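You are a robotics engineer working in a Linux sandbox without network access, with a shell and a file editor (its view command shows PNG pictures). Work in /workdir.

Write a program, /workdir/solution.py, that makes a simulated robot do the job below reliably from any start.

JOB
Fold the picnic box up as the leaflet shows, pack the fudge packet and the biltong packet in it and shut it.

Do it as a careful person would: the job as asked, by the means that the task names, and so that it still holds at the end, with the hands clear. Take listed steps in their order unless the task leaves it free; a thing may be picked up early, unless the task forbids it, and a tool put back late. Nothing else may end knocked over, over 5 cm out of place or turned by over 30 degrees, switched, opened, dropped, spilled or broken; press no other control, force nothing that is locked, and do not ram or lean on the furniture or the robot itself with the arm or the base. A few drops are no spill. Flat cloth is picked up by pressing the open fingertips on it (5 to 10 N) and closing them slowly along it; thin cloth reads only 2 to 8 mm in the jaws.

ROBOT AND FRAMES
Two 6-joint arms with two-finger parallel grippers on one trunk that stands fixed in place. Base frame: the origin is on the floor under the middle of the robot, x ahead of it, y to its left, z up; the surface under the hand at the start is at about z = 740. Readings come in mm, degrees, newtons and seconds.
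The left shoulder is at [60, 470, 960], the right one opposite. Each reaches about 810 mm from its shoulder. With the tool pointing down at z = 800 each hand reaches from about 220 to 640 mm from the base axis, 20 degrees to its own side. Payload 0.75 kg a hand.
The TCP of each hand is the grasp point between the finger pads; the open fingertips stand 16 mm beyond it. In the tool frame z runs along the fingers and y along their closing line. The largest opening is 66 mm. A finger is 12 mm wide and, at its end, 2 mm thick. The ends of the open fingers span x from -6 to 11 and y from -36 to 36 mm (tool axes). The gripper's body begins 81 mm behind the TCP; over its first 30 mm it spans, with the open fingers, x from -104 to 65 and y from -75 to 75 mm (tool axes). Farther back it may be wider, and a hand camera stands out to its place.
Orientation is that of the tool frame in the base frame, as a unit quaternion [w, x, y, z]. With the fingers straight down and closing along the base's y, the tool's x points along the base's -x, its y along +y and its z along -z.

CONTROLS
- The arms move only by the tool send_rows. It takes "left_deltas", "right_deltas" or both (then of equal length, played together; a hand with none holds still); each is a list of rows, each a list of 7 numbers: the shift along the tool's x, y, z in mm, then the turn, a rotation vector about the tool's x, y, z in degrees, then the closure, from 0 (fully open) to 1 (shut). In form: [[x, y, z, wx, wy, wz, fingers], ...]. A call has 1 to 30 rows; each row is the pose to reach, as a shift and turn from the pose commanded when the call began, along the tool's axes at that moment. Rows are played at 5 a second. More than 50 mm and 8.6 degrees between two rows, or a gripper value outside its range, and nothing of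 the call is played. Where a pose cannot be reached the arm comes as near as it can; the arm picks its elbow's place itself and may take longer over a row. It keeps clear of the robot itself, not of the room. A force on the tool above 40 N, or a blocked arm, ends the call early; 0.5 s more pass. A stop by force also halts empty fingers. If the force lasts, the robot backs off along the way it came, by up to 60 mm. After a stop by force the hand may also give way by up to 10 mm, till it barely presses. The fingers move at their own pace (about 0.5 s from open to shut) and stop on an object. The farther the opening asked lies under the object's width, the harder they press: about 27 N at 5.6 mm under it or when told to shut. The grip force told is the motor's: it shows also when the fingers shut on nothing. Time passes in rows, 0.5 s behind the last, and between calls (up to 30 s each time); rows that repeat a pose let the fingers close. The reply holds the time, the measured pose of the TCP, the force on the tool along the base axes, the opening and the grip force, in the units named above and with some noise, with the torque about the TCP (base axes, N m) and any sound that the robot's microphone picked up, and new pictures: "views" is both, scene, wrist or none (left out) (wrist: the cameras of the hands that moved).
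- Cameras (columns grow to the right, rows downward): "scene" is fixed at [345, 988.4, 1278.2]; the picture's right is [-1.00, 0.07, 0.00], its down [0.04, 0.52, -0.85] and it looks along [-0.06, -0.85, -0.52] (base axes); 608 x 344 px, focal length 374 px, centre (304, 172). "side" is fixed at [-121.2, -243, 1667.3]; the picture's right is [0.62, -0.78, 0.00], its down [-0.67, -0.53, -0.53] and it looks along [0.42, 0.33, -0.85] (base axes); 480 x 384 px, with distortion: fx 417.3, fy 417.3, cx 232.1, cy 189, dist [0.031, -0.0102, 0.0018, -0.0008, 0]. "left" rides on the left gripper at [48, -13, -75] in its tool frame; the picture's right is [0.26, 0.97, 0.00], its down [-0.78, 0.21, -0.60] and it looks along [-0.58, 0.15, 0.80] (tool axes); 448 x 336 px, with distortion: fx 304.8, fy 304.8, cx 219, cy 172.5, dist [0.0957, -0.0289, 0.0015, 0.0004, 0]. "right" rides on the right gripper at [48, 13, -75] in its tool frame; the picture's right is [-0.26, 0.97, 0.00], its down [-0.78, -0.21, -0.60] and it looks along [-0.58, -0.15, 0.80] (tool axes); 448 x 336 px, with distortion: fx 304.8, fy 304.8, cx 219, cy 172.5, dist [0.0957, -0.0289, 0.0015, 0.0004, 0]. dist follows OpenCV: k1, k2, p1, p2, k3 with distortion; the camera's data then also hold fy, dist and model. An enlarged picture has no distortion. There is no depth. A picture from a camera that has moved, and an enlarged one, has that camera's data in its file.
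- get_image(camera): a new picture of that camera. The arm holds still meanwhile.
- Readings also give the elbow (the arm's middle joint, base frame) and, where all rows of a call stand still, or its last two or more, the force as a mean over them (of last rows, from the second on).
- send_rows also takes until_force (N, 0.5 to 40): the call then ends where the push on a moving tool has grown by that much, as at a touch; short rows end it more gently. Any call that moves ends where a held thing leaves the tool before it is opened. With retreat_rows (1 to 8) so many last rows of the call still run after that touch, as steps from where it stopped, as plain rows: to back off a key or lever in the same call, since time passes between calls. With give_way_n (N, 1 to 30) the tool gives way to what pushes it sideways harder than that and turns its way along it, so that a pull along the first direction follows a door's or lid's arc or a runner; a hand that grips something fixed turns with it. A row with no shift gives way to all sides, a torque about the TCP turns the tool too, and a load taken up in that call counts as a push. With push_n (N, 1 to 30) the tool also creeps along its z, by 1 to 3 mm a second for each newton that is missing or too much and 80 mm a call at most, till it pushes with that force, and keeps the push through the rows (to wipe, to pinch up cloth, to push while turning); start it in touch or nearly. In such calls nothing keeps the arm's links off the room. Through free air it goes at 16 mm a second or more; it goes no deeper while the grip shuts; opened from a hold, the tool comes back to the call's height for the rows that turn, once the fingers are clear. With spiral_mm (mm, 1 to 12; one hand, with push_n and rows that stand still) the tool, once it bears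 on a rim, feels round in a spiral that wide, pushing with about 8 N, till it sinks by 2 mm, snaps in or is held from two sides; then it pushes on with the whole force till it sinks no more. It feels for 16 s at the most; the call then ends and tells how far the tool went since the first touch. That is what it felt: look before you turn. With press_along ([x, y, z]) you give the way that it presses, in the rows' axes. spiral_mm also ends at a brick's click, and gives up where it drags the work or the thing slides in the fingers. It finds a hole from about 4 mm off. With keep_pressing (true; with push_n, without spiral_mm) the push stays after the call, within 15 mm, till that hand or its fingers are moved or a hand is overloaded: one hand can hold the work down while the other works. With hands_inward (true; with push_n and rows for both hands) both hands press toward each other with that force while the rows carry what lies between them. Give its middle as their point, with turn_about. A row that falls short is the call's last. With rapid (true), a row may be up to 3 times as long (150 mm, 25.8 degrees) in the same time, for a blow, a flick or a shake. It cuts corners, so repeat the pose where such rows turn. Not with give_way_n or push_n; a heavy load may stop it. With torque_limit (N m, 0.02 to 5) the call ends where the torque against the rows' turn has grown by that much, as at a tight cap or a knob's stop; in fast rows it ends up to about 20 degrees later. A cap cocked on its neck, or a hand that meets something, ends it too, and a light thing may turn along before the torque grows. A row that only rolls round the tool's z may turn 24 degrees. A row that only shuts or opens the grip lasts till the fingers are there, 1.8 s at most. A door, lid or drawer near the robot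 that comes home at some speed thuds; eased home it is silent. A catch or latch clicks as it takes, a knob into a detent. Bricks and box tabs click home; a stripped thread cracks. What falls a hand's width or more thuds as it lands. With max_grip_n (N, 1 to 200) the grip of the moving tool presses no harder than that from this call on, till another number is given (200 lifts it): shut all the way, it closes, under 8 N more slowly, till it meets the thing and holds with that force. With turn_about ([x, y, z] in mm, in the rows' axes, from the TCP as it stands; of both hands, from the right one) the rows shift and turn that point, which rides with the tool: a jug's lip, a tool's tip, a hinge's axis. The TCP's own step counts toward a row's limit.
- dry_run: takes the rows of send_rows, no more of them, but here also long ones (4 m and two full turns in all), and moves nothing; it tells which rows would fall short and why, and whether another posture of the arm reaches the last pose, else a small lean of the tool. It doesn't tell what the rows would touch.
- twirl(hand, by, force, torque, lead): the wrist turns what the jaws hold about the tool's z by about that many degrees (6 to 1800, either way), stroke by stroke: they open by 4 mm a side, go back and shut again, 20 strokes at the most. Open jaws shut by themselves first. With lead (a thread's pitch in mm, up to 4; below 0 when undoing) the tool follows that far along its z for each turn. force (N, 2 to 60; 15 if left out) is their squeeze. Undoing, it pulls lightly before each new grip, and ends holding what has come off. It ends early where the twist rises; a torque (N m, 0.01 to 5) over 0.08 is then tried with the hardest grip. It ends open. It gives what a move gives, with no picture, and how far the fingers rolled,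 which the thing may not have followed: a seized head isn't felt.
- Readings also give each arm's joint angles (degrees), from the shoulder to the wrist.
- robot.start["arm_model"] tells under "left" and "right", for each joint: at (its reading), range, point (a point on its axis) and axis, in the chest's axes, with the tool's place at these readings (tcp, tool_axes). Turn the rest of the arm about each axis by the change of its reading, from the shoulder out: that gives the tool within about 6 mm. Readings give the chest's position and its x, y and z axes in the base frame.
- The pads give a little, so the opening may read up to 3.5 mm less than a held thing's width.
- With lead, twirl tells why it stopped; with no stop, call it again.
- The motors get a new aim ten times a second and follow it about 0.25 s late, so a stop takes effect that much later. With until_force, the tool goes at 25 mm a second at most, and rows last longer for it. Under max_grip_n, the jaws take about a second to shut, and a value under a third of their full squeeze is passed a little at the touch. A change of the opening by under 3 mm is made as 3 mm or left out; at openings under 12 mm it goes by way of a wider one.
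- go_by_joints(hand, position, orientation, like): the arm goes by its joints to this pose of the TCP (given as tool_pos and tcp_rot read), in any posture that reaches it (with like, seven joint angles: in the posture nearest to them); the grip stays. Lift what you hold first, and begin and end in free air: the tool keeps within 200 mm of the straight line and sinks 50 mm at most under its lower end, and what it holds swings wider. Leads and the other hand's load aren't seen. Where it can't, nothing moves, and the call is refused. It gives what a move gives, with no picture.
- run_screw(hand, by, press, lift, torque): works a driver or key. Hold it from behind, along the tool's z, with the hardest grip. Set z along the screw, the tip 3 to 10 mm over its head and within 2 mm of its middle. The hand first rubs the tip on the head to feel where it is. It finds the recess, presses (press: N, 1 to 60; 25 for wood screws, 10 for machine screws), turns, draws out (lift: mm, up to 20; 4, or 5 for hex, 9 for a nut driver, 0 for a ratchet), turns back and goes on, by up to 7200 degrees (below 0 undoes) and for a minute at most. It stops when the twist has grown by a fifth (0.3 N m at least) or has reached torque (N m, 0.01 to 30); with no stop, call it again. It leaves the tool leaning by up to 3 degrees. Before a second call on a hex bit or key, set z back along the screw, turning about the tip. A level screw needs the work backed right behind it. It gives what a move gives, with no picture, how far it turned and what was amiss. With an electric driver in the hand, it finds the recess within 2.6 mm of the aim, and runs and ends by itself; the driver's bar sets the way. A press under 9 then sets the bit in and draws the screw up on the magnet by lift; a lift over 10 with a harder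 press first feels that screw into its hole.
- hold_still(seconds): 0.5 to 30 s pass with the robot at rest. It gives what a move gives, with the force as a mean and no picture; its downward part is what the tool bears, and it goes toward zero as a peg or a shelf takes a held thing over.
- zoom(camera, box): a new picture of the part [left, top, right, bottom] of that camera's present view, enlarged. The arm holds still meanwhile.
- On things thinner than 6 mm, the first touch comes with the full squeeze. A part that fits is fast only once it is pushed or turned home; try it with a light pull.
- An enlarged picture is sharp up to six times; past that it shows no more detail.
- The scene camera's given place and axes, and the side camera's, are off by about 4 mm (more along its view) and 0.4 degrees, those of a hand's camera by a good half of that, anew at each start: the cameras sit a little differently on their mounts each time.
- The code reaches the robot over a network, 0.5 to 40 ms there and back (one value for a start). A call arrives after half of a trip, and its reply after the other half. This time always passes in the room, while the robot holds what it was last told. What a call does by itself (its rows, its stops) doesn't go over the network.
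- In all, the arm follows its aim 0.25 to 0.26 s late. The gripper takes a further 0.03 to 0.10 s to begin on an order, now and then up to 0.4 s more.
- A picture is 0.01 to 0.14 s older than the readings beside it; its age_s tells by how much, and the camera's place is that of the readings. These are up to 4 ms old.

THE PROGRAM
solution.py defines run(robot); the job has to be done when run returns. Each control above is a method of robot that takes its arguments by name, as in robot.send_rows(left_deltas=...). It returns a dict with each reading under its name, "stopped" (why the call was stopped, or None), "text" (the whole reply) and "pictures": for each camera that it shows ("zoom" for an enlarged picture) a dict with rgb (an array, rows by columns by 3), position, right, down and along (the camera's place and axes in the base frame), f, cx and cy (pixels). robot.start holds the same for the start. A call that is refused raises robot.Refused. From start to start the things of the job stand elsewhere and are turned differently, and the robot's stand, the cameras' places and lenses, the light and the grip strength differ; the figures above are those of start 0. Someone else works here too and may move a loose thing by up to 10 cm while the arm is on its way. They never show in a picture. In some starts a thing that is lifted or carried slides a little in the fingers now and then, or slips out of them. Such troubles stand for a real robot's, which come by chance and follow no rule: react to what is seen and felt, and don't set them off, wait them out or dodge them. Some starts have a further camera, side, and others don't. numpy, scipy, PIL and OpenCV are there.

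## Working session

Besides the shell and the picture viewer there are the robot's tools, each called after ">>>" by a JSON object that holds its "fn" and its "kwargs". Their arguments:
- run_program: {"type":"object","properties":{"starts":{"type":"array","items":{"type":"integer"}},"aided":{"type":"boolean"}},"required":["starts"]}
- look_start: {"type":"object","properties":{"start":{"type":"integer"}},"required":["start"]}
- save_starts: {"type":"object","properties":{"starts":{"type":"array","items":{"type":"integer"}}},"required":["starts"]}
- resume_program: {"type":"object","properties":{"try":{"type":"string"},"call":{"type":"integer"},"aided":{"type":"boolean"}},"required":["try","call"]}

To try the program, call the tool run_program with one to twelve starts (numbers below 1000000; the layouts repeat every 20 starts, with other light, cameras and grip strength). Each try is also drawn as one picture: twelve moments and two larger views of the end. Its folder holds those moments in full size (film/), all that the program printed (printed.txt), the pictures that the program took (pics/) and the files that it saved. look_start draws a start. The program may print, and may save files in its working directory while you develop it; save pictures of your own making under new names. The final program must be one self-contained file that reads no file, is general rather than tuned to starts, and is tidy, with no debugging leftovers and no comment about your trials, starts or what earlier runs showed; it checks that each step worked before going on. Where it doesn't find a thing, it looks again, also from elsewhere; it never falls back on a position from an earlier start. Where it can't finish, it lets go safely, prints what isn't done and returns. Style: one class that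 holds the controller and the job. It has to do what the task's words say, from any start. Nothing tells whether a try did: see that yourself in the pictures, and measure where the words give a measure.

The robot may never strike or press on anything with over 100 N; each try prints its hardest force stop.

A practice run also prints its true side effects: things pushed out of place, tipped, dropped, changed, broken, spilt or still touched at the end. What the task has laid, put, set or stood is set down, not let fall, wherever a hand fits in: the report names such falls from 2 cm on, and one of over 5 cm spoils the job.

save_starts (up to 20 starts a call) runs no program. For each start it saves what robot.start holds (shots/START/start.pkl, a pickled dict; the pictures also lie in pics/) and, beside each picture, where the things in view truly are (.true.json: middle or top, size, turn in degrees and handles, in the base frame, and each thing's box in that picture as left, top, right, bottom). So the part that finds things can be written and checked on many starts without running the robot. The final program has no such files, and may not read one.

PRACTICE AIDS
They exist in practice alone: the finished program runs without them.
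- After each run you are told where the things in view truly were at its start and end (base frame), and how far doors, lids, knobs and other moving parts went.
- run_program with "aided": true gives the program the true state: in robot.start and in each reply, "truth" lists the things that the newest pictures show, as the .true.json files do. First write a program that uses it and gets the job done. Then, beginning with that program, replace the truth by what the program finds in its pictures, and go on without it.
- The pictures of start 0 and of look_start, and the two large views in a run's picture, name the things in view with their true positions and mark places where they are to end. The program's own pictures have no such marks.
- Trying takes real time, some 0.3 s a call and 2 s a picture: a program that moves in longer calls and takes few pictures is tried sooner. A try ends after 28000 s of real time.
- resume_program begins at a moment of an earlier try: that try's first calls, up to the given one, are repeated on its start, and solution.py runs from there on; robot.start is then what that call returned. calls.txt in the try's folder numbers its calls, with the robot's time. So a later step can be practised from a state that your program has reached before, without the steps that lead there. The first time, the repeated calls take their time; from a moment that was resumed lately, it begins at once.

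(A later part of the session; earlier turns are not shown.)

>>> {"fn": "run_program", "kwargs": {"starts": [2,5,7,13,20,24,26,29,30,31,36,37], "aided": true}}

```text
start 2: the program ran to its end; ended at 980 s after 537 calls; force stops 0; side effects: none; picture: runs/059_start2/film.png
truly, at the start (base frame, mm): picnic box middle [382.0, 243.0, 741.0], turned 18.0 degrees; fudge packet middle [344.0, -33.0, 751.0], turned -106.0 degrees; picnic box inside top [382.0, 245.0, 743.0], turned 18.0 degrees; biltong packet middle [508.0, -43.0, 751.0], turned -108.0 degrees; picnic box left front ear middle [310.0, 97.0, 741.0], turned to -0.0 degrees (shut 90.0, open 0.0); picnic box inner wall middle [436.0, 74.0, 741.0], turned to -0.0 degrees (shut 90.0, open 0.0); picnic box wall top middle [427.0, 102.0, 741.0], turned to -0.0 degrees (shut 90.0, open 0.0); picnic box right side middle [490.0, 277.0, 741.0], turned to -0.0 degrees (shut 90.0, open 0.0); picnic box right back ear middle [455.0, 389.0, 741.0], turned to 0.0 degrees (shut 90.0, open 0.0); picnic box front wall middle [418.0, 130.0, 741.0], turned to -0.0 degrees (shut 90.0, open 0.0); picnic box back wall middle [347.0, 356.0, 741.0], turned to -0.0 degrees (shut 90.0, open 0.0); picnic box leaflet middle [672.0, 412.0, 873.0], turned -90.0 degrees; picnic box right front ear middle [526.0, 165.0, 741.0], turned to -0.0 degrees (shut 90.0, open 0.0); picnic box left side middle [275.0, 209.0, 741.0], turned to 0.0 degrees (shut 90.0, open 0.0); picnic box left back ear middle [239.0, 321.0, 741.0], turned to 0.0 degrees (shut 90.0, open 0.0); picnic box right lid wing middle [410.0, 498.0, 741.0], turned to 0.0 degrees (shut 90.0, open 0.0)
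truly, at the end (base frame, mm): picnic box middle [370.0, -50.0, 741.0], turned 0.0 degrees; fudge packet middle [336.0, -52.0, 754.0], turned -89.0 degrees; picnic box inside top [370.0, -48.0, 743.0], turned 0.0 degrees; biltong packet middle [400.0, -48.0, 754.0], turned -90.0 degrees; picnic box wall top middle [370.0, -138.0, 795.0], turned to 81.7 degrees (shut 90.0, open 0.0); picnic box back wall middle [369.0, 43.0, 768.0], turned to 88.8 degrees (shut 90.0, open 0.0); picnic box front wall middle [370.0, -141.0, 768.0], turned to 89.5 degrees (shut 90.0, open 0.0); picnic box lid middle [370.0, -44.0, 793.0], turned to 92.1 degrees (shut 90.0, open 0.0); picnic box right back ear middle [427.0, 34.0, 768.0], turned to 100.0 degrees (shut 90.0, open 0.0); picnic box inner wall middle [370.0, -134.0, 769.0], turned to 97.5 degrees (shut 90.0, open 0.0); picnic box left back ear middle [312.0, 33.0, 768.0], turned to 100.0 degrees (shut 90.0, open 0.0); picnic box lid flap middle [370.0, -130.0, 770.0], turned to 87.9 degrees (shut 90.0, open 0.0); picnic box left front ear middle [313.0, -138.0, 768.0], turned to 89.6 degrees (shut 90.0, open 0.0); picnic box right front ear middle [427.0, -138.0, 768.0], turned to 89.6 degrees (shut 90.0, open 0.0); picnic box right lid wing middle [450.0, -46.0, 772.0], turned to 94.1 degrees (shut 90.0, open 0.0); picnic box left lid wing middle [289.0, -47.0, 772.0], turned to 93.9 degrees (shut 90.0, open 0.0)
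truly, parts that move: picnic box left front ear turns from 90 (shut) to 0 (open) degrees: -0 at the start, -78.9 to 172 on the way, 89.6 at the end; picnic box inner wall turns from 90 (shut) to 0 (open) degrees: -0 at the start, -1.3 to 109.5 on the way, 97.5 at the end; picnic box wall top turns from 90 (shut) to 0 (open) degrees: -0 at the start, -0 to 98.3 on the way, 81.7 at the end; picnic box right side turns from 90 (shut) to 0 (open) degrees: -0 at the start, -0 to 161.4 on the way, 90.5 at the end; picnic box right back ear turns from 90 (shut) to 0 (open) degrees: 0 at the start, -78.9 to 172 on the way, 100 at the end; picnic box front wall turns from 90 (shut) to 0 (open) degrees: -0 at the start, -0 to 90.6 on the way, 89.5 at the end; picnic box back wall turns from 90 (shut) to 0 (open) degrees: -0 at the start, -0 to 90.8 on the way, 88.8 at the end; picnic box right front ear turns from 90 (shut) to 0 (open) degrees: -0 at the start, -78.9 to 172 on the way, 89.6 at the end
The box is folded, packed and shut.

start 5: the program ran to its end; ended at 969 s after 555 calls; force stops 0; side effects: none; picture: runs/059_start5/film.png
truly, at the start (base frame, mm): picnic box middle [385.0, 211.0, 741.0], turned -1.0 degrees; fudge packet middle [255.0, -66.0, 751.0], turned -107.0 degrees; picnic box inside top [385.0, 213.0, 743.0], turned -1.0 degrees; biltong packet middle [418.0, -70.0, 751.0], turned 179.0 degrees; picnic box back wall middle [388.0, 329.0, 741.0], turned to -0.0 degrees (shut 90.0, open 0.0); picnic box lid middle [391.0, 442.0, 741.0], turned to 0.0 degrees (shut 90.0, open 0.0); picnic box inner wall middle [381.0, 34.0, 741.0], turned to -0.0 degrees (shut 90.0, open 0.0); picnic box wall top middle [382.0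, 63.0, 741.0], turned to -0.0 degrees (shut 90.0, open 0.0); picnic box left back ear middle [275.0, 331.0, 741.0], turned to 0.0 degrees (shut 90.0, open 0.0); picnic box left lid wing middle [289.0, 448.0, 741.0], turned to 0.0 degrees (shut 90.0, open 0.0); picnic box right back ear middle [501.0, 326.0, 741.0], turned to 0.0 degrees (shut 90.0, open 0.0); picnic box leaflet middle [624.0, 411.0, 873.0], turned -90.0 degrees; picnic box right lid wing middle [494.0, 443.0, 741.0], turned to 0.0 degrees (shut 90.0, open 0.0); picnic box front wall middle [382.0, 93.0, 741.0], turned to -0.0 degrees (shut 90.0, open 0.0); picnic box left front ear middle [269.0, 96.0, 741.0], turned to -0.0 degrees (shut 90.0, open 0.0); picnic box lid flap middle [394.0, 551.0, 741.0], turned to 0.0 degrees (shut 90.0, open 0.0)
truly, at the end (base frame, mm): picnic box middle [370.0, -49.0, 741.0], turned 1.0 degrees; fudge packet middle [337.0, -49.0, 754.0], turned -89.0 degrees; picnic box inside top [370.0, -47.0, 743.0], turned 1.0 degrees; biltong packet middle [401.0, -50.0, 754.0], turned -89.0 degrees; picnic box wall top middle [372.0, -137.0, 795.0], turned to 81.7 degrees (shut 90.0, open 0.0); picnic box back wall middle [369.0, 44.0, 768.0], turned to 88.4 degrees (shut 90.0, open 0.0); picnic box lid middle [370.0, -42.0, 795.0], turned to 91.2 degrees (shut 90.0, open 0.0); picnic box left back ear middle [312.0, 37.0, 768.0], turned to 92.4 degrees (shut 90.0, open 0.0); picnic box lid flap middle [372.0, -129.0, 774.0], turned to 88.7 degrees (shut 90.0, open 0.0); picnic box right back ear middle [426.0, 36.0, 767.0], turned to 99.1 degrees (shut 90.0, open 0.0); picnic box front wall middle [372.0, -140.0, 768.0], turned to 89.5 degrees (shut 90.0, open 0.0);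 picnic box inner wall middle [372.0, -133.0, 769.0], turned to 97.4 degrees (shut 90.0, open 0.0); picnic box left front ear middle [315.0, -138.0, 768.0], turned to 89.6 degrees (shut 90.0, open 0.0); picnic box right front ear middle [428.0, -136.0, 767.0], turned to 90.0 degrees (shut 90.0, open 0.0); picnic box left lid wing middle [291.0, -47.0, 774.0], turned to 96.3 degrees (shut 90.0, open 0.0); picnic box right lid wing middle [451.0, -44.0, 774.0], turned to 94.1 degrees (shut 90.0, open 0.0)
truly, parts that move: picnic box back wall turns from 90 (shut) to 0 (open) degrees: -0 at the start, -0.1 to 90.8 on the way, 88.4 at the end; picnic box lid turns from 90 (shut) to 0 (open) degrees: 0 at the start, 0 to 91.4 on the way, 91.2 at the end; picnic box inner wall turns from 90 (shut) to 0 (open) degrees: -0 at the start, -0.1 to 110.4 on the way, 97.4 at the end; picnic box wall top turns from 90 (shut) to 0 (open) degrees: -0 at the start, -0 to 98.1 on the way, 81.7 at the end; picnic box left back ear turns from 90 (shut) to 0 (open) degrees: 0 at the start, -78.6 to 172 on the way, 92.4 at the end; picnic box left lid wing turns from 90 (shut) to 0 (open) degrees: 0 at the start, 0 to 166.3 on the way, 96.3 at the end; picnic box right back ear turns from 90 (shut) to 0 (open) degrees: 0 at the start, -78.9 to 172 on the way, 99.1 at the end; picnic box right lid wing turns from 90 (shut) to 0 (open) degrees: 0 at the start, 0 to 163 on the way, 94.1 at the end
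The box is folded, packed and shut.

start 7: the program ran to its end; ended at 980 s after 541 calls; force stops 0; side effects: none; picture: runs/059_start7/film.png
truly, at the start (base frame, mm): picnic box middle [311.0, 183.0, 741.0], turned 21.0 degrees; fudge packet middle [271.0, -107.0, 751.0], turned 130.0 degrees; picnic box inside top [311.0, 185.0, 743.0], turned 21.0 degrees; biltong packet middle [422.0, -116.0, 751.0], turned -23.0 degrees; picnic box leaflet middle [624.0, 361.0, 873.0], turned -90.0 degrees; picnic box right back ear middle [375.0, 333.0, 741.0], turned to 0.0 degrees (shut 90.0, open 0.0); picnic box inner wall middle [374.0, 17.0, 741.0], turned to -0.0 degrees (shut 90.0, open 0.0); picnic box wall top middle [364.0, 44.0, 741.0], turned to -0.0 degrees (shut 90.0, open 0.0); picnic box right side middle [417.0, 223.0, 741.0], turned to -0.0 degrees (shut 90.0, open 0.0); picnic box left front ear middle [247.0, 33.0, 741.0], turned to -0.0 degrees (shut 90.0, open 0.0); picnic box front wall middle [353.0, 72.0, 741.0], turned to -0.0 degrees (shut 90.0, open 0.0); picnic box right lid wing middle [324.0, 439.0, 741.0], turned to 0.0 degrees (shut 90.0, open 0.0); picnic box back wall middle [269.0, 294.0, 741.0], turned to -0.0 degrees (shut 90.0, open 0.0); picnic box right front ear middle [459.0, 113.0, 741.0], turned to -0.0 degrees (shut 90.0, open 0.0); soap mould leaflet middle [626.0, -76.0, 873.0], turned 90.0 degrees; picnic box lid middle [230.0, 399.0, 741.0], turned to -0.0 degrees (shut 90.0, open 0.0)
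truly, at the end (base frame, mm): picnic box middle [366.0, -50.0, 741.0], turned -1.0 degrees; fudge packet middle [332.0, -50.0, 754.0], turned -91.0 degrees; picnic box inside top [366.0, -49.0, 743.0], turned -1.0 degrees; biltong packet middle [397.0, -50.0, 754.0], turned 89.0 degrees; picnic box wall top middle [365.0, -139.0, 795.0], turned to 81.3 degrees (shut 90.0, open 0.0); picnic box back wall middle [368.0, 42.0, 768.0], turned to 88.6 degrees (shut 90.0, open 0.0); picnic box front wall middle [365.0, -142.0, 768.0], turned to 89.5 degrees (shut 90.0, open 0.0); picnic box left back ear middle [311.0, 37.0, 768.0], turned to 93.2 degrees (shut 90.0, open 0.0); picnic box inner wall middle [365.0, -135.0, 769.0], turned to 97.9 degrees (shut 90.0, open 0.0); picnic box lid middle [366.0, -44.0, 791.0], turned to 93.6 degrees (shut 90.0, open 0.0); picnic box right back ear middle [424.0, 32.0, 767.0], turned to 99.2 degrees (shut 90.0, open 0.0); picnic box lid flap middle [365.0, -131.0, 766.0], turned to 86.4 degrees (shut 90.0, open 0.0); picnic box left front ear middle [308.0, -138.0, 768.0], turned to 89.6 degrees (shut 90.0, open 0.0); picnic box right front ear middle [422.0, -140.0, 767.0], turned to 89.6 degrees (shut 90.0, open 0.0); picnic box left lid wing middle [285.0, -46.0, 770.0], turned to 92.9 degrees (shut 90.0, open 0.0); picnic box right lid wing middle [447.0, -48.0, 770.0], turned to 94.5 degrees (shut 90.0, open 0.0)
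truly, parts that move: picnic box right back ear turns from 90 (shut) to 0 (open) degrees: 0 at the start, -78.9 to 172 on the way, 99.2 at the end; picnic box inner wall turns from 90 (shut) to 0 (open) degrees: -0 at the start, -0.9 to 111.3 on the way, 97.9 at the end; picnic box wall top turns from 90 (shut) to 0 (open) degrees: -0 at the start, -0 to 98.2 on the way, 81.3 at the end; picnic box right side turns from 90 (shut) to 0 (open) degrees: -0 at the start, -0 to 161.4 on the way, 91.4 at the end; picnic box left front ear turns from 90 (shut) to 0 (open) degrees: -0 at the start, -78.9 to 172 on the way, 89.6 at the end; picnic box front wall turns from 90 (shut) to 0 (open) degrees: -0 at the start, -0 to 90.8 on the way, 89.5 at the end; picnic box right lid wing turns from 90 (shut) to 0 (open) degrees: 0 at the start, 0 to 163.3 on the way, 94.5 at the end; picnic box back wall turns from 90 (shut) to 0 (open) degrees: -0 at the start, -0 to 90.6 on the way, 88.6 at the end
The box is folded, packed and shut.

start 13: the program ran to its end; ended at 986 s after 529 calls; force stops 0; side effects: none; picture: runs/059_start13/film.png
truly, at the start (base frame, mm): picnic box middle [371.0, 88.0, 741.0], turned -17.0 degrees; fudge packet middle [321.0, -250.0, 751.0], turned -107.0 degrees; picnic box inside top [372.0, 90.0, 743.0], turned -17.0 degrees; biltong packet middle [411.0, -328.0, 751.0], turned 89.0 degrees; picnic box left side middle [263.0, 122.0, 741.0], turned to 0.0 degrees (shut 90.0, open 0.0); picnic box back wall middle [407.0, 201.0, 741.0], turned to -0.0 degrees (shut 90.0, open 0.0); picnic box inner wall middle [318.0, -81.0, 741.0], turned to -0.0 degrees (shut 90.0, open 0.0); picnic box left back ear middle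 [299.0, 234.0, 741.0], turned to 0.0 degrees (shut 90.0, open 0.0); picnic box front wall middle [336.0, -25.0, 741.0], turned to 0.0 degrees (shut 90.0, open 0.0); picnic box wall top middle [327.0, -53.0, 741.0], turned to -0.0 degrees (shut 90.0, open 0.0); picnic box right side middle [479.0, 54.0, 741.0], turned to 0.0 degrees (shut 90.0, open 0.0); picnic box left front ear middle [228.0, 10.0, 741.0], turned to 0.0 degrees (shut 90.0, open 0.0); picnic box right front ear middle [444.0, -58.0, 741.0], turned to 0.0 degrees (shut 90.0, open 0.0); picnic box right back ear middle [514.0, 166.0, 741.0], turned to 0.0 degrees (shut 90.0, open 0.0); picnic box lid middle [440.0, 309.0, 741.0], turned to -0.0 degrees (shut 90.0, open 0.0); picnic box left lid wing middle [343.0, 343.0, 741.0], turned to 0.0 degrees (shut 90.0, open 0.0)
truly, at the end (base frame, mm): picnic box middle [370.0, -55.0, 741.0], turned -1.0 degrees; fudge packet middle [335.0, -55.0, 754.0], turned -90.0 degrees; picnic box inside top [370.0, -53.0, 743.0], turned -1.0 degrees; biltong packet middle [401.0, -56.0, 754.0], turned 89.0 degrees; picnic box wall top middle [368.0, -143.0, 795.0], turned to 81.8 degrees (shut 90.0, open 0.0); picnic box back wall middle [371.0, 37.0, 768.0], turned to 88.7 degrees (shut 90.0, open 0.0); picnic box lid middle [370.0, -49.0, 793.0], turned to 92.4 degrees (shut 90.0, open 0.0); picnic box front wall middle [368.0, -147.0, 768.0], turned to 89.5 degrees (shut 90.0, open 0.0); picnic box right back ear middle [428.0, 27.0, 767.0], turned to 100.7 degrees (shut 90.0, open 0.0); picnic box left back ear middle [313.0, 29.0, 768.0], turned to 99.2 degrees (shut 90.0, open 0.0); picnic box inner wall middle [368.0, -139.0, 769.0], turned to 97.4 degrees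 (shut 90.0, open 0.0); picnic box lid flap middle [369.0, -135.0, 769.0], turned to 87.6 degrees (shut 90.0, open 0.0); picnic box left front ear middle [312.0, -142.0, 768.0], turned to 89.6 degrees (shut 90.0, open 0.0); picnic box right front ear middle [425.0, -144.0, 767.0], turned to 89.6 degrees (shut 90.0, open 0.0); picnic box right lid wing middle [451.0, -53.0, 772.0], turned to 92.6 degrees (shut 90.0, open 0.0); picnic box left lid wing middle [289.0, -51.0, 772.0], turned to 92.4 degrees (shut 90.0, open 0.0)
truly, parts that move: picnic box left side turns from 90 (shut) to 0 (open) degrees: 0 at the start, 0 to 161.1 on the way, 90.6 at the end; picnic box back wall turns from 90 (shut) to 0 (open) degrees: -0 at the start, -0 to 90.8 on the way, 88.7 at the end; picnic box inner wall turns from 90 (shut) to 0 (open) degrees: -0 at the start, -0 to 104.6 on the way, 97.4 at the end; picnic box left back ear turns from 90 (shut) to 0 (open) degrees: 0 at the start, -78.7 to 172 on the way, 99.2 at the end; picnic box front wall turns from 90 (shut) to 0 (open) degrees: 0 at the start, 0 to 90.8 on the way, 89.5 at the end; picnic box wall top turns from 90 (shut) to 0 (open) degrees: -0 at the start, -0.1 to 97.6 on the way, 81.8 at the end; picnic box right side turns from 90 (shut) to 0 (open) degrees: 0 at the start, 0 to 161.1 on the way, 91.4 at the end; picnic box left front ear turns from 90 (shut) to 0 (open) degrees: 0 at the start, -78.8 to 172 on the way, 89.6 at the end
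The box is folded, packed and shut.

start 20: the program ran to its end; ended at 1175 s after 660 calls; force stops 0; side effects: none; picture: runs/059_start20/film.png
truly, at the start (base frame, mm): picnic box middle [320.0, 197.0, 741.0], turned -6.0 degrees; fudge packet middle [229.0, -144.0, 751.0], turned -96.0 degrees; picnic box inside top [321.0, 199.0, 743.0], turned -6.0 degrees; biltong packet middle [352.0, -195.0, 751.0], turned 99.0 degrees; picnic box leaflet middle [574.0, 311.0, 873.0], turned -90.0 degrees; picnic box inner wall middle [301.0, 21.0, 741.0], turned to 0.0 degrees (shut 90.0, open 0.0); picnic box wall top middle [304.0, 50.0, 741.0], turned to -0.0 degrees (shut 90.0, open 0.0); picnic box right back ear middle [446.0, 301.0, 741.0], turned to 0.0 degrees (shut 90.0, open 0.0); picnic box back wall middle [334.0, 315.0, 741.0], turned to -0.0 degrees (shut 90.0, open 0.0); soap mould leaflet middle [576.0, -126.0, 873.0], turned 90.0 degrees; picnic box front wall middle [307.0, 80.0, 741.0], turned to -0.0 degrees (shut 90.0, open 0.0); picnic box right front ear middle [420.0, 68.0, 741.0], turned to -0.0 degrees (shut 90.0, open 0.0); picnic box right side middle [433.0, 185.0, 741.0], turned to 0.0 degrees (shut 90.0, open 0.0); picnic box right lid wing middle [449.0, 419.0, 741.0], turned to 0.0 degrees (shut 90.0, open 0.0); picnic box lid middle [346.0, 427.0, 741.0], turned to 0.0 degrees (shut 90.0, open 0.0); picnic box left back ear middle [221.0, 327.0, 741.0], turned to 0.0 degrees (shut 90.0, open 0.0)
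truly, at the end (base frame, mm): picnic box middle [362.0, -52.0, 741.0], turned -1.0 degrees; fudge packet middle [327.0, -51.0, 754.0], turned -91.0 degrees; picnic box inside top [362.0, -50.0, 743.0], turned -1.0 degrees; biltong packet middle [394.0, -51.0, 754.0], turned -90.0 degrees; picnic box wall top middle [361.0, -141.0, 795.0], turned to 81.4 degrees (shut 90.0, open 0.0); picnic box back wall middle [364.0, 40.0, 768.0], turned to 88.9 degrees (shut 90.0, open 0.0); picnic box front wall middle [361.0, -144.0, 768.0], turned to 89.5 degrees (shut 90.0, open 0.0); picnic box inner wall middle [361.0, -137.0, 769.0], turned to 97.8 degrees (shut 90.0, open 0.0); picnic box left back ear middle [307.0, 35.0, 768.0], turned to 93.5 degrees (shut 90.0, open 0.0); picnic box lid middle [362.0, -46.0, 791.0], turned to 93.3 degrees (shut 90.0, open 0.0); picnic box right back ear middle [421.0, 30.0, 768.0], turned to 100.9 degrees (shut 90.0, open 0.0); picnic box lid flap middle [361.0, -133.0, 766.0], turned to 86.7 degrees (shut 90.0, open 0.0); picnic box right front ear middle [418.0, -141.0, 768.0], turned to 89.6 degrees (shut 90.0, open 0.0); picnic box left front ear middle [304.0, -140.0, 768.0], turned to 89.6 degrees (shut 90.0, open 0.0); picnic box left lid wing middle [281.0, -48.0, 770.0], turned to 92.8 degrees (shut 90.0, open 0.0); picnic box right lid wing middle [443.0, -50.0, 770.0], turned to 93.4 degrees (shut 90.0, open 0.0)
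truly, parts that move: picnic box inner wall turns from 90 (shut) to 0 (open) degrees: 0 at the start, 0 to 110.9 on the way, 97.8 at the end; picnic box wall top turns from 90 (shut) to 0 (open) degrees: -0 at the start, -0.1 to 98.1 on the way, 81.4 at the end; picnic box right back ear turns from 90 (shut) to 0 (open) degrees: 0 at the start, -78.9 to 172 on the way, 100.9 at the end; picnic box back wall turns from 90 (shut) to 0 (open) degrees: -0 at the start, -0.2 to 90.6 on the way, 88.9 at the end; picnic box front wall turns from 90 (shut) to 0 (open) degrees: -0 at the start, -0 to 90.8 on the way, 89.5 at the end; picnic box right front ear turns from 90 (shut) to 0 (open) degrees: -0 at the start, -78.9 to 172 on the way, 89.6 at the end; picnic box right side turns from 90 (shut) to 0 (open) degrees: 0 at the start, 0 to 161.1 on the way, 90.7 at the end; picnic box right lid wing turns from 90 (shut) to 0 (open) degrees: 0 at the start, 0 to 162.2 on the way, 93.4 at the end
The box is folded, packed and shut.

start 24: the program ran to its end; ended at 965 s after 538 calls; force stops 0; side effects: none; picture: runs/059_start24/film.png
truly, at the start (base frame, mm): picnic box middle [372.0, 127.0, 741.0], turned -5.0 degrees; fudge packet middle [306.0, -151.0, 751.0], turned -95.0 degrees; picnic box inside top [372.0, 128.0, 743.0], turned -5.0 degrees; biltong packet middle [425.0, -211.0, 751.0], turned 67.0 degrees; picnic box left side middle [259.0, 137.0, 741.0], turned to 0.0 degrees (shut 90.0, open 0.0); picnic box left back ear middle [270.0, 254.0, 741.0], turned to 0.0 degrees (shut 90.0, open 0.0); picnic box back wall middle [383.0, 245.0, 741.0], turned to -0.0 degrees (shut 90.0, open 0.0); picnic box inner wall middle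 [356.0, -50.0, 741.0], turned to -0.0 degrees (shut 90.0, open 0.0); picnic box left front ear middle [249.0, 20.0, 741.0], turned to -0.0 degrees (shut 90.0, open 0.0); picnic box front wall middle [361.0, 9.0, 741.0], turned to -0.0 degrees (shut 90.0, open 0.0); picnic box wall top middle [359.0, -21.0, 741.0], turned to -0.0 degrees (shut 90.0, open 0.0); picnic box right side middle [485.0, 117.0, 741.0], turned to 0.0 degrees (shut 90.0, open 0.0); picnic box right back ear middle [495.0, 234.0, 741.0], turned to 0.0 degrees (shut 90.0, open 0.0); picnic box right front ear middle [474.0, 0.0, 741.0], turned to -0.0 degrees (shut 90.0, open 0.0); picnic box lid middle [393.0, 357.0, 741.0], turned to 0.0 degrees (shut 90.0, open 0.0); picnic box left lid wing middle [291.0, 370.0, 741.0], turned to 0.0 degrees (shut 90.0, open 0.0)
truly, at the end (base frame, mm): picnic box middle [363.0, -48.0, 741.0], turned 0.0 degrees; fudge packet middle [327.0, -47.0, 754.0], turned -90.0 degrees; picnic box inside top [363.0, -46.0, 743.0], turned 0.0 degrees; biltong packet middle [391.0, -51.0, 754.0], turned 91.0 degrees; picnic box wall top middle [363.0, -136.0, 795.0], turned to 81.0 degrees (shut 90.0, open 0.0); picnic box back wall middle [362.0, 44.0, 768.0], turned to 88.4 degrees (shut 90.0, open 0.0); picnic box lid middle [362.0, -41.0, 794.0], turned to 92.2 degrees (shut 90.0, open 0.0); picnic box left back ear middle [305.0, 38.0, 768.0], turned to 93.0 degrees (shut 90.0, open 0.0); picnic box right back ear middle [419.0, 37.0, 767.0], turned to 98.2 degrees (shut 90.0, open 0.0); picnic box front wall middle [363.0, -140.0, 768.0], turned to 89.5 degrees (shut 90.0, open 0.0); picnic box inner wall middle [363.0, -133.0, 769.0], turned to 98.2 degrees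 (shut 90.0, open 0.0); picnic box lid flap middle [363.0, -128.0, 771.0], turned to 87.7 degrees (shut 90.0, open 0.0); picnic box left front ear middle [306.0, -137.0, 768.0], turned to 89.6 degrees (shut 90.0, open 0.0); picnic box right front ear middle [420.0, -136.0, 767.0], turned to 89.6 degrees (shut 90.0, open 0.0); picnic box right lid wing middle [442.0, -44.0, 773.0], turned to 95.6 degrees (shut 90.0, open 0.0); picnic box left lid wing middle [282.0, -45.0, 773.0], turned to 93.8 degrees (shut 90.0, open 0.0)
truly, parts that move: picnic box left side turns from 90 (shut) to 0 (open) degrees: 0 at the start, 0 to 161.2 on the way, 90.2 at the end; picnic box left back ear turns from 90 (shut) to 0 (open) degrees: 0 at the start, -78.9 to 172 on the way, 93 at the end; picnic box back wall turns from 90 (shut) to 0 (open) degrees: -0 at the start, -0 to 90.6 on the way, 88.4 at the end; picnic box inner wall turns from 90 (shut) to 0 (open) degrees: -0 at the start, -0 to 110.4 on the way, 98.2 at the end; picnic box left front ear turns from 90 (shut) to 0 (open) degrees: -0 at the start, -78.9 to 172 on the way, 89.6 at the end; picnic box front wall turns from 90 (shut) to 0 (open) degrees: -0 at the start, -0 to 90.6 on the way, 89.5 at the end; picnic box wall top turns from 90 (shut) to 0 (open) degrees: -0 at the start, -0 to 98.2 on the way, 81 at the end; picnic box right side turns from 90 (shut) to 0 (open) degrees: 0 at the start, 0 to 161.3 on the way, 91.4 at the end
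The box is folded, packed and shut.

start 26: the program ran to its end; ended at 983 s after 560 calls; force stops 0; side effects: none; picture: runs/059_start26/film.png
truly, at the start (base frame, mm): picnic box middle [373.0, 155.0, 741.0], turned -4.0 degrees; fudge packet middle [315.0, -164.0, 751.0], turned -99.0 degrees; picnic box inside top [373.0, 157.0, 743.0], turned -4.0 degrees; biltong packet middle [429.0, -187.0, 751.0], turned 46.0 degrees; picnic box inner wall middle [360.0, -22.0, 741.0], turned to -0.0 degrees (shut 90.0, open 0.0); picnic box wall top middle [362.0, 7.0, 741.0], turned to -0.0 degrees (shut 90.0, open 0.0); picnic box front wall middle [364.0, 37.0, 741.0], turned to -0.0 degrees (shut 90.0, open 0.0); picnic box left front ear middle [252.0, 46.0, 741.0], turned to -0.0 degrees (shut 90.0, open 0.0); picnic box right front ear middle [477.0, 30.0, 741.0], turned to -0.0 degrees (shut 90.0, open 0.0); picnic box left side middle [260.0, 163.0, 741.0], turned to 0.0 degrees (shut 90.0, open 0.0); picnic box back wall middle [382.0, 273.0, 741.0], turned to -0.0 degrees (shut 90.0, open 0.0); picnic box right side middle [486.0, 147.0, 741.0], turned to 0.0 degrees (shut 90.0, open 0.0); picnic box left back ear middle [269.0, 281.0, 741.0], turned to 0.0 degrees (shut 90.0, open 0.0); picnic box right back ear middle [494.0, 264.0, 741.0], turned to 0.0 degrees (shut 90.0, open 0.0); soap mould leaflet middle [676.0, -126.0, 873.0], turned 90.0 degrees; picnic box lid middle [390.0, 386.0, 741.0], turned to 0.0 degrees (shut 90.0, open 0.0)
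truly, at the end (base frame, mm): picnic box middle [372.0, -50.0, 741.0], turned 0.0 degrees; fudge packet middle [340.0, -47.0, 754.0], turned -90.0 degrees; biltong packet middle [406.0, -49.0, 754.0], turned 89.0 degrees; picnic box wall top middle [372.0, -139.0, 795.0], turned to 81.5 degrees (shut 90.0, open 0.0); picnic box back wall middle [373.0, 42.0, 768.0], turned to 88.0 degrees (shut 90.0, open 0.0); picnic box front wall middle [372.0, -142.0, 768.0], turned to 89.5 degrees (shut 90.0, open 0.0); picnic box inner wall middle [372.0, -135.0, 769.0], turned to 97.7 degrees (shut 90.0, open 0.0); picnic box left back ear middle [316.0, 37.0, 768.0], turned to 92.4 degrees (shut 90.0, open 0.0); picnic box lid middle [372.0, -44.0, 793.0], turned to 93.3 degrees (shut 90.0, open 0.0); picnic box right back ear middle [430.0, 36.0, 768.0], turned to 92.4 degrees (shut 90.0, open 0.0); picnic box lid flap middle [372.0, -131.0, 769.0], turned to 86.5 degrees (shut 90.0, open 0.0); picnic box left front ear middle [315.0, -139.0, 768.0], turned to 89.6 degrees (shut 90.0, open 0.0); picnic box right front ear middle [429.0, -139.0, 768.0], turned to 89.6 degrees (shut 90.0, open 0.0); picnic box left lid wing middle [292.0, -46.0, 772.0], turned to 93.4 degrees (shut 90.0, open 0.0); picnic box right lid wing middle [452.0, -47.0, 772.0], turned to 95.6 degrees (shut 90.0, open 0.0); picnic box left side middle [286.0, -50.0, 768.0], turned to 90.3 degrees (shut 90.0, open 0.0)
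truly, parts that move: picnic box inner wall turns from 90 (shut) to 0 (open) degrees: -0 at the start, -0.8 to 110.1 on the way, 97.7 at the end; picnic box wall top turns from 90 (shut) to 0 (open) degrees: -0 at the start, -0 to 97.9 on the way, 81.5 at the end; picnic box front wall turns from 90 (shut) to 0 (open) degrees: -0 at the start, -0 to 90.6 on the way, 89.5 at the end; picnic box left front ear turns from 90 (shut) to 0 (open) degrees: -0 at the start, -78.9 to 172 on the way, 89.6 at the end; picnic box right front ear turns from 90 (shut) to 0 (open) degrees: -0 at the start, -78.9 to 172 on the way, 89.6 at the end; picnic box left side turns from 90 (shut) to 0 (open) degrees: 0 at the start, 0 to 161.2 on the way, 90.3 at the end; picnic box back wall turns from 90 (shut) to 0 (open) degrees: -0 at the start, -0.1 to 90.6 on the way, 88 at the end; picnic box right side turns from 90 (shut) to 0 (open) degrees: 0 at the start, 0 to 161.3 on the way, 90.1 at the end
The box is folded, packed and shut.

start 29: the program ran to its end; ended at 976 s after 539 calls; force stops 0; side effects: none; picture: runs/059_start29/film.png
truly, at the start (base frame, mm): picnic box middle [361.0, 187.0, 741.0], turned 13.0 degrees; fudge packet middle [318.0, -131.0, 751.0], turned -92.0 degrees; picnic box inside top [361.0, 189.0, 743.0], turned 13.0 degrees; biltong packet middle [416.0, -178.0, 751.0], turned -120.0 degrees; picnic box right back ear middle [445.0, 327.0, 741.0], turned to 0.0 degrees (shut 90.0, open 0.0); picnic box back wall middle [335.0, 303.0, 741.0], turned to -0.0 degrees (shut 90.0, open 0.0); picnic box leaflet middle [624.0, 311.0, 873.0], turned -90.0 degrees; picnic box right side middle [472.0, 212.0, 741.0], turned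 to 0.0 degrees (shut 90.0, open 0.0); picnic box right lid wing middle [409.0, 439.0, 741.0], turned to 0.0 degrees (shut 90.0, open 0.0); picnic box lid middle [310.0, 413.0, 741.0], turned to 0.0 degrees (shut 90.0, open 0.0); picnic box left front ear middle [277.0, 48.0, 741.0], turned to -0.0 degrees (shut 90.0, open 0.0); picnic box left back ear middle [225.0, 277.0, 741.0], turned to 0.0 degrees (shut 90.0, open 0.0); picnic box inner wall middle [401.0, 14.0, 741.0], turned to 0.0 degrees (shut 90.0, open 0.0); picnic box left side middle [251.0, 162.0, 741.0], turned to 0.0 degrees (shut 90.0, open 0.0); picnic box wall top middle [394.0, 43.0, 741.0], turned to -0.0 degrees (shut 90.0, open 0.0); picnic box left lid wing middle [209.0, 393.0, 741.0], turned to 0.0 degrees (shut 90.0, open 0.0)
truly, at the end (base frame, mm): picnic box middle [366.0, -45.0, 741.0], turned 1.0 degrees; fudge packet middle [334.0, -47.0, 754.0], turned -89.0 degrees; biltong packet middle [399.0, -43.0, 754.0], turned -89.0 degrees; picnic box wall top middle [367.0, -133.0, 795.0], turned to 81.7 degrees (shut 90.0, open 0.0); picnic box back wall middle [364.0, 48.0, 768.0], turned to 87.7 degrees (shut 90.0, open 0.0); picnic box lid middle [366.0, -38.0, 796.0], turned to 91.3 degrees (shut 90.0, open 0.0); picnic box left back ear middle [308.0, 42.0, 768.0], turned to 91.6 degrees (shut 90.0, open 0.0); picnic box right back ear middle [421.0, 43.0, 768.0], turned to 91.9 degrees (shut 90.0, open 0.0); picnic box lid flap middle [367.0, -125.0, 775.0], turned to 88.3 degrees (shut 90.0, open 0.0); picnic box front wall middle [367.0, -136.0, 768.0], turned to 89.5 degrees (shut 90.0, open 0.0); picnic box inner wall middle [367.0, -129.0, 769.0], turned to 97.5 degrees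 (shut 90.0, open 0.0); picnic box left front ear middle [310.0, -134.0, 768.0], turned to 89.6 degrees (shut 90.0, open 0.0); picnic box right front ear middle [423.0, -132.0, 768.0], turned to 89.6 degrees (shut 90.0, open 0.0); picnic box right lid wing middle [445.0, -40.0, 775.0], turned to 97.0 degrees (shut 90.0, open 0.0); picnic box left lid wing middle [286.0, -42.0, 775.0], turned to 96.1 degrees (shut 90.0, open 0.0); picnic box left side middle [279.0, -46.0, 768.0], turned to 90.4 degrees (shut 90.0, open 0.0)
truly, parts that move: picnic box right back ear turns from 90 (shut) to 0 (open) degrees: 0 at the start, -78.9 to 172 on the way, 91.9 at the end; picnic box back wall turns from 90 (shut) to 0 (open) degrees: -0 at the start, -0 to 90.5 on the way, 87.7 at the end; picnic box right side turns from 90 (shut) to 0 (open) degrees: 0 at the start, 0 to 161.6 on the way, 90.9 at the end; picnic box right lid wing turns from 90 (shut) to 0 (open) degrees: 0 at the start, 0 to 167.7 on the way, 97 at the end; picnic box lid turns from 90 (shut) to 0 (open) degrees: 0 at the start, -0.1 to 91.4 on the way, 91.3 at the end; picnic box left front ear turns from 90 (shut) to 0 (open) degrees: -0 at the start, -78.9 to 172 on the way, 89.6 at the end; picnic box left back ear turns from 90 (shut) to 0 (open) degrees: 0 at the start, -78.8 to 172 on the way, 91.6 at the end; picnic box inner wall turns from 90 (shut) to 0 (open) degrees: 0 at the start, -0.9 to 110.5 on the way, 97.5 at the end
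The box is folded, packed and shut.

start 30: the program ran to its end; ended at 945 s after 529 calls; force stops 1, the hardest at 40 N; side effects: none; picture: runs/059_start30/film.png
truly, at the start (base frame, mm): picnic box middle [367.0, 135.0, 741.0], turned -14.0 degrees; fudge packet middle [364.0, -205.0, 751.0], turned -103.0 degrees; picnic box inside top [368.0, 137.0, 743.0], turned -14.0 degrees; biltong packet middle [491.0, -265.0, 751.0], turned -20.0 degrees; picnic box left side middle [257.0, 162.0, 741.0], turned to -0.0 degrees (shut 90.0, open 0.0); picnic box inner wall middle [324.0, -37.0, 741.0], turned to -0.0 degrees (shut 90.0, open 0.0); picnic box back wall middle [396.0, 250.0, 741.0], turned to -0.0 degrees (shut 90.0, open 0.0); picnic box left back ear middle [286.0, 277.0, 741.0], turned to 0.0 degrees (shut 90.0, open 0.0); picnic box front wall middle [339.0, 20.0, 741.0], turned to -0.0 degrees (shut 90.0, open 0.0); picnic box left front ear middle [229.0, 48.0, 741.0], turned to -0.0 degrees (shut 90.0, open 0.0); picnic box wall top middle [331.0, -9.0, 741.0], turned to -0.0 degrees (shut 90.0, open 0.0); picnic box right front ear middle [449.0, -6.0, 741.0], turned to -0.0 degrees (shut 90.0, open 0.0); picnic box right side middle [477.0, 108.0, 741.0], turned to 0.0 degrees (shut 90.0, open 0.0); picnic box right back ear middle [505.0, 222.0, 741.0], turned to 0.0 degrees (shut 90.0, open 0.0); soap mould leaflet middle [676.0, -126.0, 873.0], turned 90.0 degrees; picnic box lid middle [423.0, 360.0, 741.0], turned to 0.0 degrees (shut 90.0, open 0.0)
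truly, at the end (base frame, mm): picnic box middle [369.0, -50.0, 741.0], turned 0.0 degrees; fudge packet middle [334.0, -48.0, 754.0], turned -90.0 degrees; picnic box inside top [369.0, -48.0, 743.0], turned 0.0 degrees; biltong packet middle [404.0, -51.0, 754.0], turned 89.0 degrees; picnic box wall top middle [369.0, -138.0, 795.0], turned to 81.7 degrees (shut 90.0, open 0.0); picnic box back wall middle [369.0, 42.0, 768.0], turned to 88.5 degrees (shut 90.0, open 0.0); picnic box lid middle [369.0, -44.0, 794.0], turned to 91.9 degrees (shut 90.0, open 0.0); picnic box right back ear middle [426.0, 37.0, 768.0], turned to 92.8 degrees (shut 90.0, open 0.0); picnic box left back ear middle [312.0, 34.0, 767.0], turned to 99.2 degrees (shut 90.0, open 0.0); picnic box front wall middle [369.0, -142.0, 768.0], turned to 89.5 degrees (shut 90.0, open 0.0); picnic box inner wall middle [369.0, -135.0, 769.0], turned to 97.4 degrees (shut 90.0, open 0.0); picnic box lid flap middle [369.0, -130.0, 771.0], turned to 88.0 degrees (shut 90.0, open 0.0); picnic box right front ear middle [425.0, -138.0, 768.0], turned to 89.6 degrees (shut 90.0, open 0.0); picnic box left front ear middle [312.0, -138.0, 767.0], turned to 89.6 degrees (shut 90.0, open 0.0); picnic box left lid wing middle [288.0, -47.0, 773.0], turned to 94.2 degrees (shut 90.0, open 0.0); picnic box right lid wing middle [449.0, -47.0, 773.0], turned to 94.6 degrees (shut 90.0, open 0.0)
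truly, parts that move: picnic box left side turns from 90 (shut) to 0 (open) degrees: -0 at the start, -0 to 160.9 on the way, 91.2 at the end; picnic box inner wall turns from 90 (shut) to 0 (open) degrees: -0 at the start, -1.2 to 109.9 on the way, 97.4 at the end; picnic box back wall turns from 90 (shut) to 0 (open) degrees: -0 at the start, -0.1 to 90.6 on the way, 88.5 at the end; picnic box left back ear turns from 90 (shut) to 0 (open) degrees: 0 at the start, -78 to 172 on the way, 99.2 at the end; picnic box front wall turns from 90 (shut) to 0 (open) degrees: -0 at the start, -0 to 90.8 on the way, 89.5 at the end; picnic box left front ear turns from 90 (shut) to 0 (open) degrees: -0 at the start, -78.1 to 172 on the way, 89.6 at the end; picnic box wall top turns from 90 (shut) to 0 (open) degrees: -0 at the start, -1.3 to 98.3 on the way, 81.7 at the end; picnic box right front ear turns from 90 (shut) to 0 (open) degrees: -0 at the start, -78.9 to 172 on the way, 89.6 at the end
The box is folded, packed and shut.

start 31: the program ran to its end; ended at 986 s after 553 calls; force stops 0; side effects: none; picture: runs/059_start31/film.png
truly, at the start (base frame, mm): picnic box middle [354.0, 186.0, 741.0], turned 4.0 degrees; fudge packet middle [262.0, -77.0, 751.0], turned -112.0 degrees; picnic box inside top [354.0, 188.0, 743.0], turned 4.0 degrees; biltong packet middle [377.0, -180.0, 751.0], turned 68.0 degrees; picnic box inner wall middle [367.0, 9.0, 741.0], turned to -0.0 degrees (shut 90.0, open 0.0); picnic box wall top middle [365.0, 39.0, 741.0], turned to -0.0 degrees (shut 90.0, open 0.0); picnic box front wall middle [363.0, 68.0, 741.0], turned to -0.0 degrees (shut 90.0, open 0.0); picnic box back wall middle [344.0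, 304.0, 741.0], turned to -0.0 degrees (shut 90.0, open 0.0); picnic box right side middle [466.0, 195.0, 741.0], turned to 0.0 degrees (shut 90.0, open 0.0); picnic box left front ear middle [250.0, 60.0, 741.0], turned to -0.0 degrees (shut 90.0, open 0.0); picnic box left side middle [241.0, 178.0, 741.0], turned to 0.0 degrees (shut 90.0, open 0.0); picnic box right back ear middle [457.0, 312.0, 741.0], turned to 0.0 degrees (shut 90.0, open 0.0); picnic box left back ear middle [232.0, 295.0, 741.0], turned to 0.0 degrees (shut 90.0, open 0.0); picnic box right front ear middle [475.0, 78.0, 741.0], turned to -0.0 degrees (shut 90.0, open 0.0); soap mould leaflet middle [626.0, -76.0, 873.0], turned 90.0 degrees; picnic box lid middle [336.0, 417.0, 741.0], turned to 0.0 degrees (shut 90.0, open 0.0)
truly, at the end (base frame, mm): picnic box middle [360.0, -53.0, 741.0], turned -1.0 degrees; fudge packet middle [325.0, -54.0, 754.0], turned -90.0 degrees; picnic box inside top [360.0, -51.0, 743.0], turned -1.0 degrees; biltong packet middle [392.0, -52.0, 754.0], turned 90.0 degrees; picnic box wall top middle [359.0, -142.0, 795.0], turned to 80.9 degrees (shut 90.0, open 0.0); picnic box back wall middle [361.0, 39.0, 768.0], turned to 87.7 degrees (shut 90.0, open 0.0); picnic box lid middle [360.0, -46.0, 794.0], turned to 92.5 degrees (shut 90.0, open 0.0); picnic box left back ear middle [304.0, 35.0, 767.0], turned to 91.4 degrees (shut 90.0, open 0.0); picnic box right back ear middle [417.0, 34.0, 767.0], turned to 91.6 degrees (shut 90.0, open 0.0); picnic box front wall middle [359.0, -145.0, 768.0], turned to 89.5 degrees (shut 90.0, open 0.0); picnic box lid flap middle [359.0, -133.0, 772.0], turned to 87.3 degrees (shut 90.0, open 0.0); picnic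 box inner wall middle [359.0, -138.0, 769.0], turned to 98.2 degrees (shut 90.0, open 0.0); picnic box right front ear middle [415.0, -142.0, 767.0], turned to 89.6 degrees (shut 90.0, open 0.0); picnic box left front ear middle [302.0, -141.0, 767.0], turned to 89.6 degrees (shut 90.0, open 0.0); picnic box left lid wing middle [280.0, -49.0, 773.0], turned to 95.3 degrees (shut 90.0, open 0.0); picnic box right lid wing middle [439.0, -50.0, 773.0], turned to 96.4 degrees (shut 90.0, open 0.0)
truly, parts that move: picnic box inner wall turns from 90 (shut) to 0 (open) degrees: -0 at the start, -1.3 to 109.7 on the way, 98.2 at the end; picnic box wall top turns from 90 (shut) to 0 (open) degrees: -0 at the start, -1.4 to 98.4 on the way, 80.9 at the end; picnic box front wall turns from 90 (shut) to 0 (open) degrees: -0 at the start, -0 to 90.8 on the way, 89.5 at the end; picnic box back wall turns from 90 (shut) to 0 (open) degrees: -0 at the start, -0 to 90.5 on the way, 87.7 at the end; picnic box right side turns from 90 (shut) to 0 (open) degrees: 0 at the start, 0 to 161.4 on the way, 91.4 at the end; picnic box left front ear turns from 90 (shut) to 0 (open) degrees: -0 at the start, -78.9 to 172 on the way, 89.6 at the end; picnic box left side turns from 90 (shut) to 0 (open) degrees: 0 at the start, 0 to 161.2 on the way, 91.2 at the end; picnic box right back ear turns from 90 (shut) to 0 (open) degrees: 0 at the start, -78.9 to 172 on the way, 91.6 at the end
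The box is folded, packed and shut.

start 36: the program ran to its end; ended at 923 s after 495 calls; force stops 0; side effects: none; picture: runs/059_start36/film.png
truly, at the start (base frame, mm): picnic box middle [378.0, 150.0, 741.0], turned 30.0 degrees; fudge packet middle [401.0, -290.0, 751.0], turned 172.0 degrees; picnic box inside top [377.0, 152.0, 743.0], turned 30.0 degrees; biltong packet middle [443.0, -144.0, 751.0], turned -18.0 degrees; picnic box back wall middle [319.0, 253.0, 741.0], turned to -0.0 degrees (shut 90.0, open 0.0); picnic box right side middle [476.0, 206.0, 741.0], turned to -0.0 degrees (shut 90.0, open 0.0); picnic box right back ear middle [417.0, 308.0, 741.0], turned to 0.0 degrees (shut 90.0, open 0.0); picnic box left side middle [279.0, 94.0, 741.0], turned to 0.0 degrees (shut 90.0, open 0.0); picnic box left back ear middle [221.0, 196.0, 741.0], turned to 0.0 degrees (shut 90.0, open 0.0); picnic box front wall middle [436.0, 47.0, 741.0], turned to -0.0 degrees (shut 90.0, open 0.0); picnic box right front ear middle [534.0, 104.0, 741.0], turned to -0.0 degrees (shut 90.0, open 0.0); picnic box lid middle [263.0, 351.0, 741.0], turned to -0.0 degrees (shut 90.0, open 0.0); picnic box left front ear middle [338.0, -8.0, 741.0], turned to -0.0 degrees (shut 90.0, open 0.0); picnic box wall top middle [451.0, 22.0, 741.0], turned to -0.0 degrees (shut 90.0, open 0.0); picnic box right lid wing middle [350.0, 405.0, 741.0], turned to 0.0 degrees (shut 90.0, open 0.0); picnic box inner wall middle [466.0, -4.0, 741.0], turned to -0.0 degrees (shut 90.0, open 0.0)
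truly, at the end (base frame, mm): picnic box middle [377.0, -53.0, 741.0], turned 0.0 degrees; fudge packet middle [344.0, -52.0, 754.0], turned -90.0 degrees; picnic box inside top [377.0, -52.0, 743.0], turned 0.0 degrees; biltong packet middle [409.0, -52.0, 754.0], turned -90.0 degrees; picnic box wall top middle [376.0, -142.0, 795.0], turned to 81.9 degrees (shut 90.0, open 0.0); picnic box back wall middle [377.0, 39.0, 768.0], turned to 87.8 degrees (shut 90.0, open 0.0); picnic box lid middle [377.0, -46.0, 793.0], turned to 93.0 degrees (shut 90.0, open 0.0); picnic box front wall middle [376.0, -145.0, 768.0], turned to 89.5 degrees (shut 90.0, open 0.0); picnic box right back ear middle [434.0, 34.0, 768.0], turned to 91.2 degrees (shut 90.0, open 0.0); picnic box left back ear middle [321.0, 34.0, 767.0], turned to 91.8 degrees (shut 90.0, open 0.0); picnic box inner wall middle [376.0, -138.0, 769.0], turned to 97.3 degrees (shut 90.0, open 0.0); picnic box lid flap middle [376.0, -134.0, 770.0], turned to 86.8 degrees (shut 90.0, open 0.0); picnic box right front ear middle [433.0, -142.0, 768.0], turned to 89.6 degrees (shut 90.0, open 0.0); picnic box left front ear middle [319.0, -141.0, 767.0], turned to 89.6 degrees (shut 90.0, open 0.0); picnic box right lid wing middle [456.0, -50.0, 773.0], turned to 98.6 degrees (shut 90.0, open 0.0); picnic box left lid wing middle [297.0, -49.0, 773.0], turned to 95.7 degrees (shut 90.0, open 0.0)
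truly, parts that move: picnic box back wall turns from 90 (shut) to 0 (open) degrees: -0 at the start, -0 to 90.6 on the way, 87.8 at the end; picnic box right side turns from 90 (shut) to 0 (open) degrees: -0 at the start, -0 to 161.4 on the way, 90.4 at the end; picnic box right back ear turns from 90 (shut) to 0 (open) degrees: 0 at the start, -78.9 to 172 on the way, 91.2 at the end; picnic box left side turns from 90 (shut) to 0 (open) degrees: 0 at the start, 0 to 161.4 on the way, 91.4 at the end; picnic box left back ear turns from 90 (shut) to 0 (open) degrees: 0 at the start, -78.9 to 172 on the way, 91.8 at the end; picnic box front wall turns from 90 (shut) to 0 (open) degrees: -0 at the start, -0 to 90.8 on the way, 89.5 at the end; picnic box right front ear turns from 90 (shut) to 0 (open) degrees: -0 at the start, -78.9 to 172 on the way, 89.6 at the end; picnic box lid turns from 90 (shut) to 0 (open) degrees: -0 at the start, -0 to 93 on the way, 93 at the end
The box is folded, packed and shut.

start 37: the program ran to its end; ended at 948 s after 535 calls; force stops 0; side effects: none; picture: runs/059_start37/film.png
truly, at the start (base frame, mm): picnic box middle [400.0, 122.0, 741.0], turned 0.0 degrees; fudge packet middle [361.0, -174.0, 751.0], turned 73.0 degrees; picnic box inside top [400.0, 123.0, 743.0], turned 0.0 degrees; biltong packet middle [479.0, -295.0, 751.0], turned 145.0 degrees; picnic box left side middle [287.0, 121.0, 741.0], turned to -0.0 degrees (shut 90.0, open 0.0); picnic box inner wall middle [400.0, -56.0, 741.0], turned to 0.0 degrees (shut 90.0, open 0.0); picnic box left front ear middle [287.0, 4.0, 741.0], turned to -0.0 degrees (shut 90.0, open 0.0); picnic box wall top middle [400.0, -27.0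, 741.0], turned to -0.0 degrees (shut 90.0, open 0.0); picnic box left back ear middle [286.0, 239.0, 741.0], turned to 0.0 degrees (shut 90.0, open 0.0); picnic box front wall middle [400.0, 3.0, 741.0], turned to -0.0 degrees (shut 90.0, open 0.0); picnic box back wall middle [399.0, 240.0, 741.0], turned to -0.0 degrees (shut 90.0, open 0.0); picnic box right front ear middle [513.0, 4.0, 741.0], turned to -0.0 degrees (shut 90.0, open 0.0); picnic box right side middle [513.0, 122.0, 741.0], turned to 0.0 degrees (shut 90.0, open 0.0); picnic box left lid wing middle [296.0, 356.0, 741.0], turned to 0.0 degrees (shut 90.0, open 0.0); picnic box right back ear middle [513.0, 239.0, 741.0], turned to 0.0 degrees (shut 90.0, open 0.0); picnic box lid middle [399.0, 353.0, 741.0], turned to 0.0 degrees (shut 90.0, open 0.0)
truly, at the end (base frame, mm): picnic box middle [403.0, -53.0, 741.0], turned 0.0 degrees; fudge packet middle [369.0, -52.0, 754.0], turned 90.0 degrees; biltong packet middle [435.0, -51.0, 754.0], turned 91.0 degrees; picnic box wall top middle [402.0, -141.0, 795.0], turned to 82.1 degrees (shut 90.0, open 0.0); picnic box front wall middle [402.0, -144.0, 768.0], turned to 89.5 degrees (shut 90.0, open 0.0); picnic box back wall middle [403.0, 40.0, 768.0], turned to 87.9 degrees (shut 90.0, open 0.0); picnic box inner wall middle [402.0, -137.0, 769.0], turned to 97.1 degrees (shut 90.0, open 0.0); picnic box lid flap middle [402.0, -133.0, 769.0], turned to 86.8 degrees (shut 90.0, open 0.0); picnic box left front ear middle [345.0, -141.0, 768.0], turned to 89.6 degrees (shut 90.0, open 0.0); picnic box right front ear middle [459.0, -141.0, 768.0], turned to 89.6 degrees (shut 90.0, open 0.0); picnic box right back ear middle [460.0, 34.0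, 768.0], turned to 92.4 degrees (shut 90.0, open 0.0); picnic box left back ear middle [346.0, 35.0, 768.0], turned to 92.5 degrees (shut 90.0, open 0.0); picnic box lid middle [403.0, -46.0, 793.0], turned to 93.0 degrees (shut 90.0, open 0.0); picnic box right lid wing middle [484.0, -49.0, 772.0], turned to 93.0 degrees (shut 90.0, open 0.0); picnic box left lid wing middle [322.0, -49.0, 772.0], turned to 93.8 degrees (shut 90.0, open 0.0); picnic box right side middle [489.0, -53.0, 768.0], turned to 90.2 degrees (shut 90.0, open 0.0)
truly, parts that move: picnic box left side turns from 90 (shut) to 0 (open) degrees: -0 at the start, -0 to 161.4 on the way, 90.4 at the end; picnic box inner wall turns from 90 (shut) to 0 (open) degrees: 0 at the start, -1.3 to 109.7 on the way, 97.1 at the end; picnic box left front ear turns from 90 (shut) to 0 (open) degrees: -0 at the start, -78.9 to 172 on the way, 89.6 at the end; picnic box wall top turns from 90 (shut) to 0 (open) degrees: -0 at the start, -1.6 to 98.2 on the way, 82.1 at the end; picnic box left back ear turns from 90 (shut) to 0 (open) degrees: 0 at the start, -78.9 to 172 on the way, 92.5 at the end; picnic box front wall turns from 90 (shut) to 0 (open) degrees: -0 at the start, -0 to 90.6 on the way, 89.5 at the end; picnic box back wall turns from 90 (shut) to 0 (open) degrees: -0 at the start, -0 to 90.5 on the way, 87.9 at the end; picnic box right front ear turns from 90 (shut) to 0 (open) degrees: -0 at the start, -78.9 to 172 on the way, 89.6 at the end
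The box is folded, packed and shut.
```

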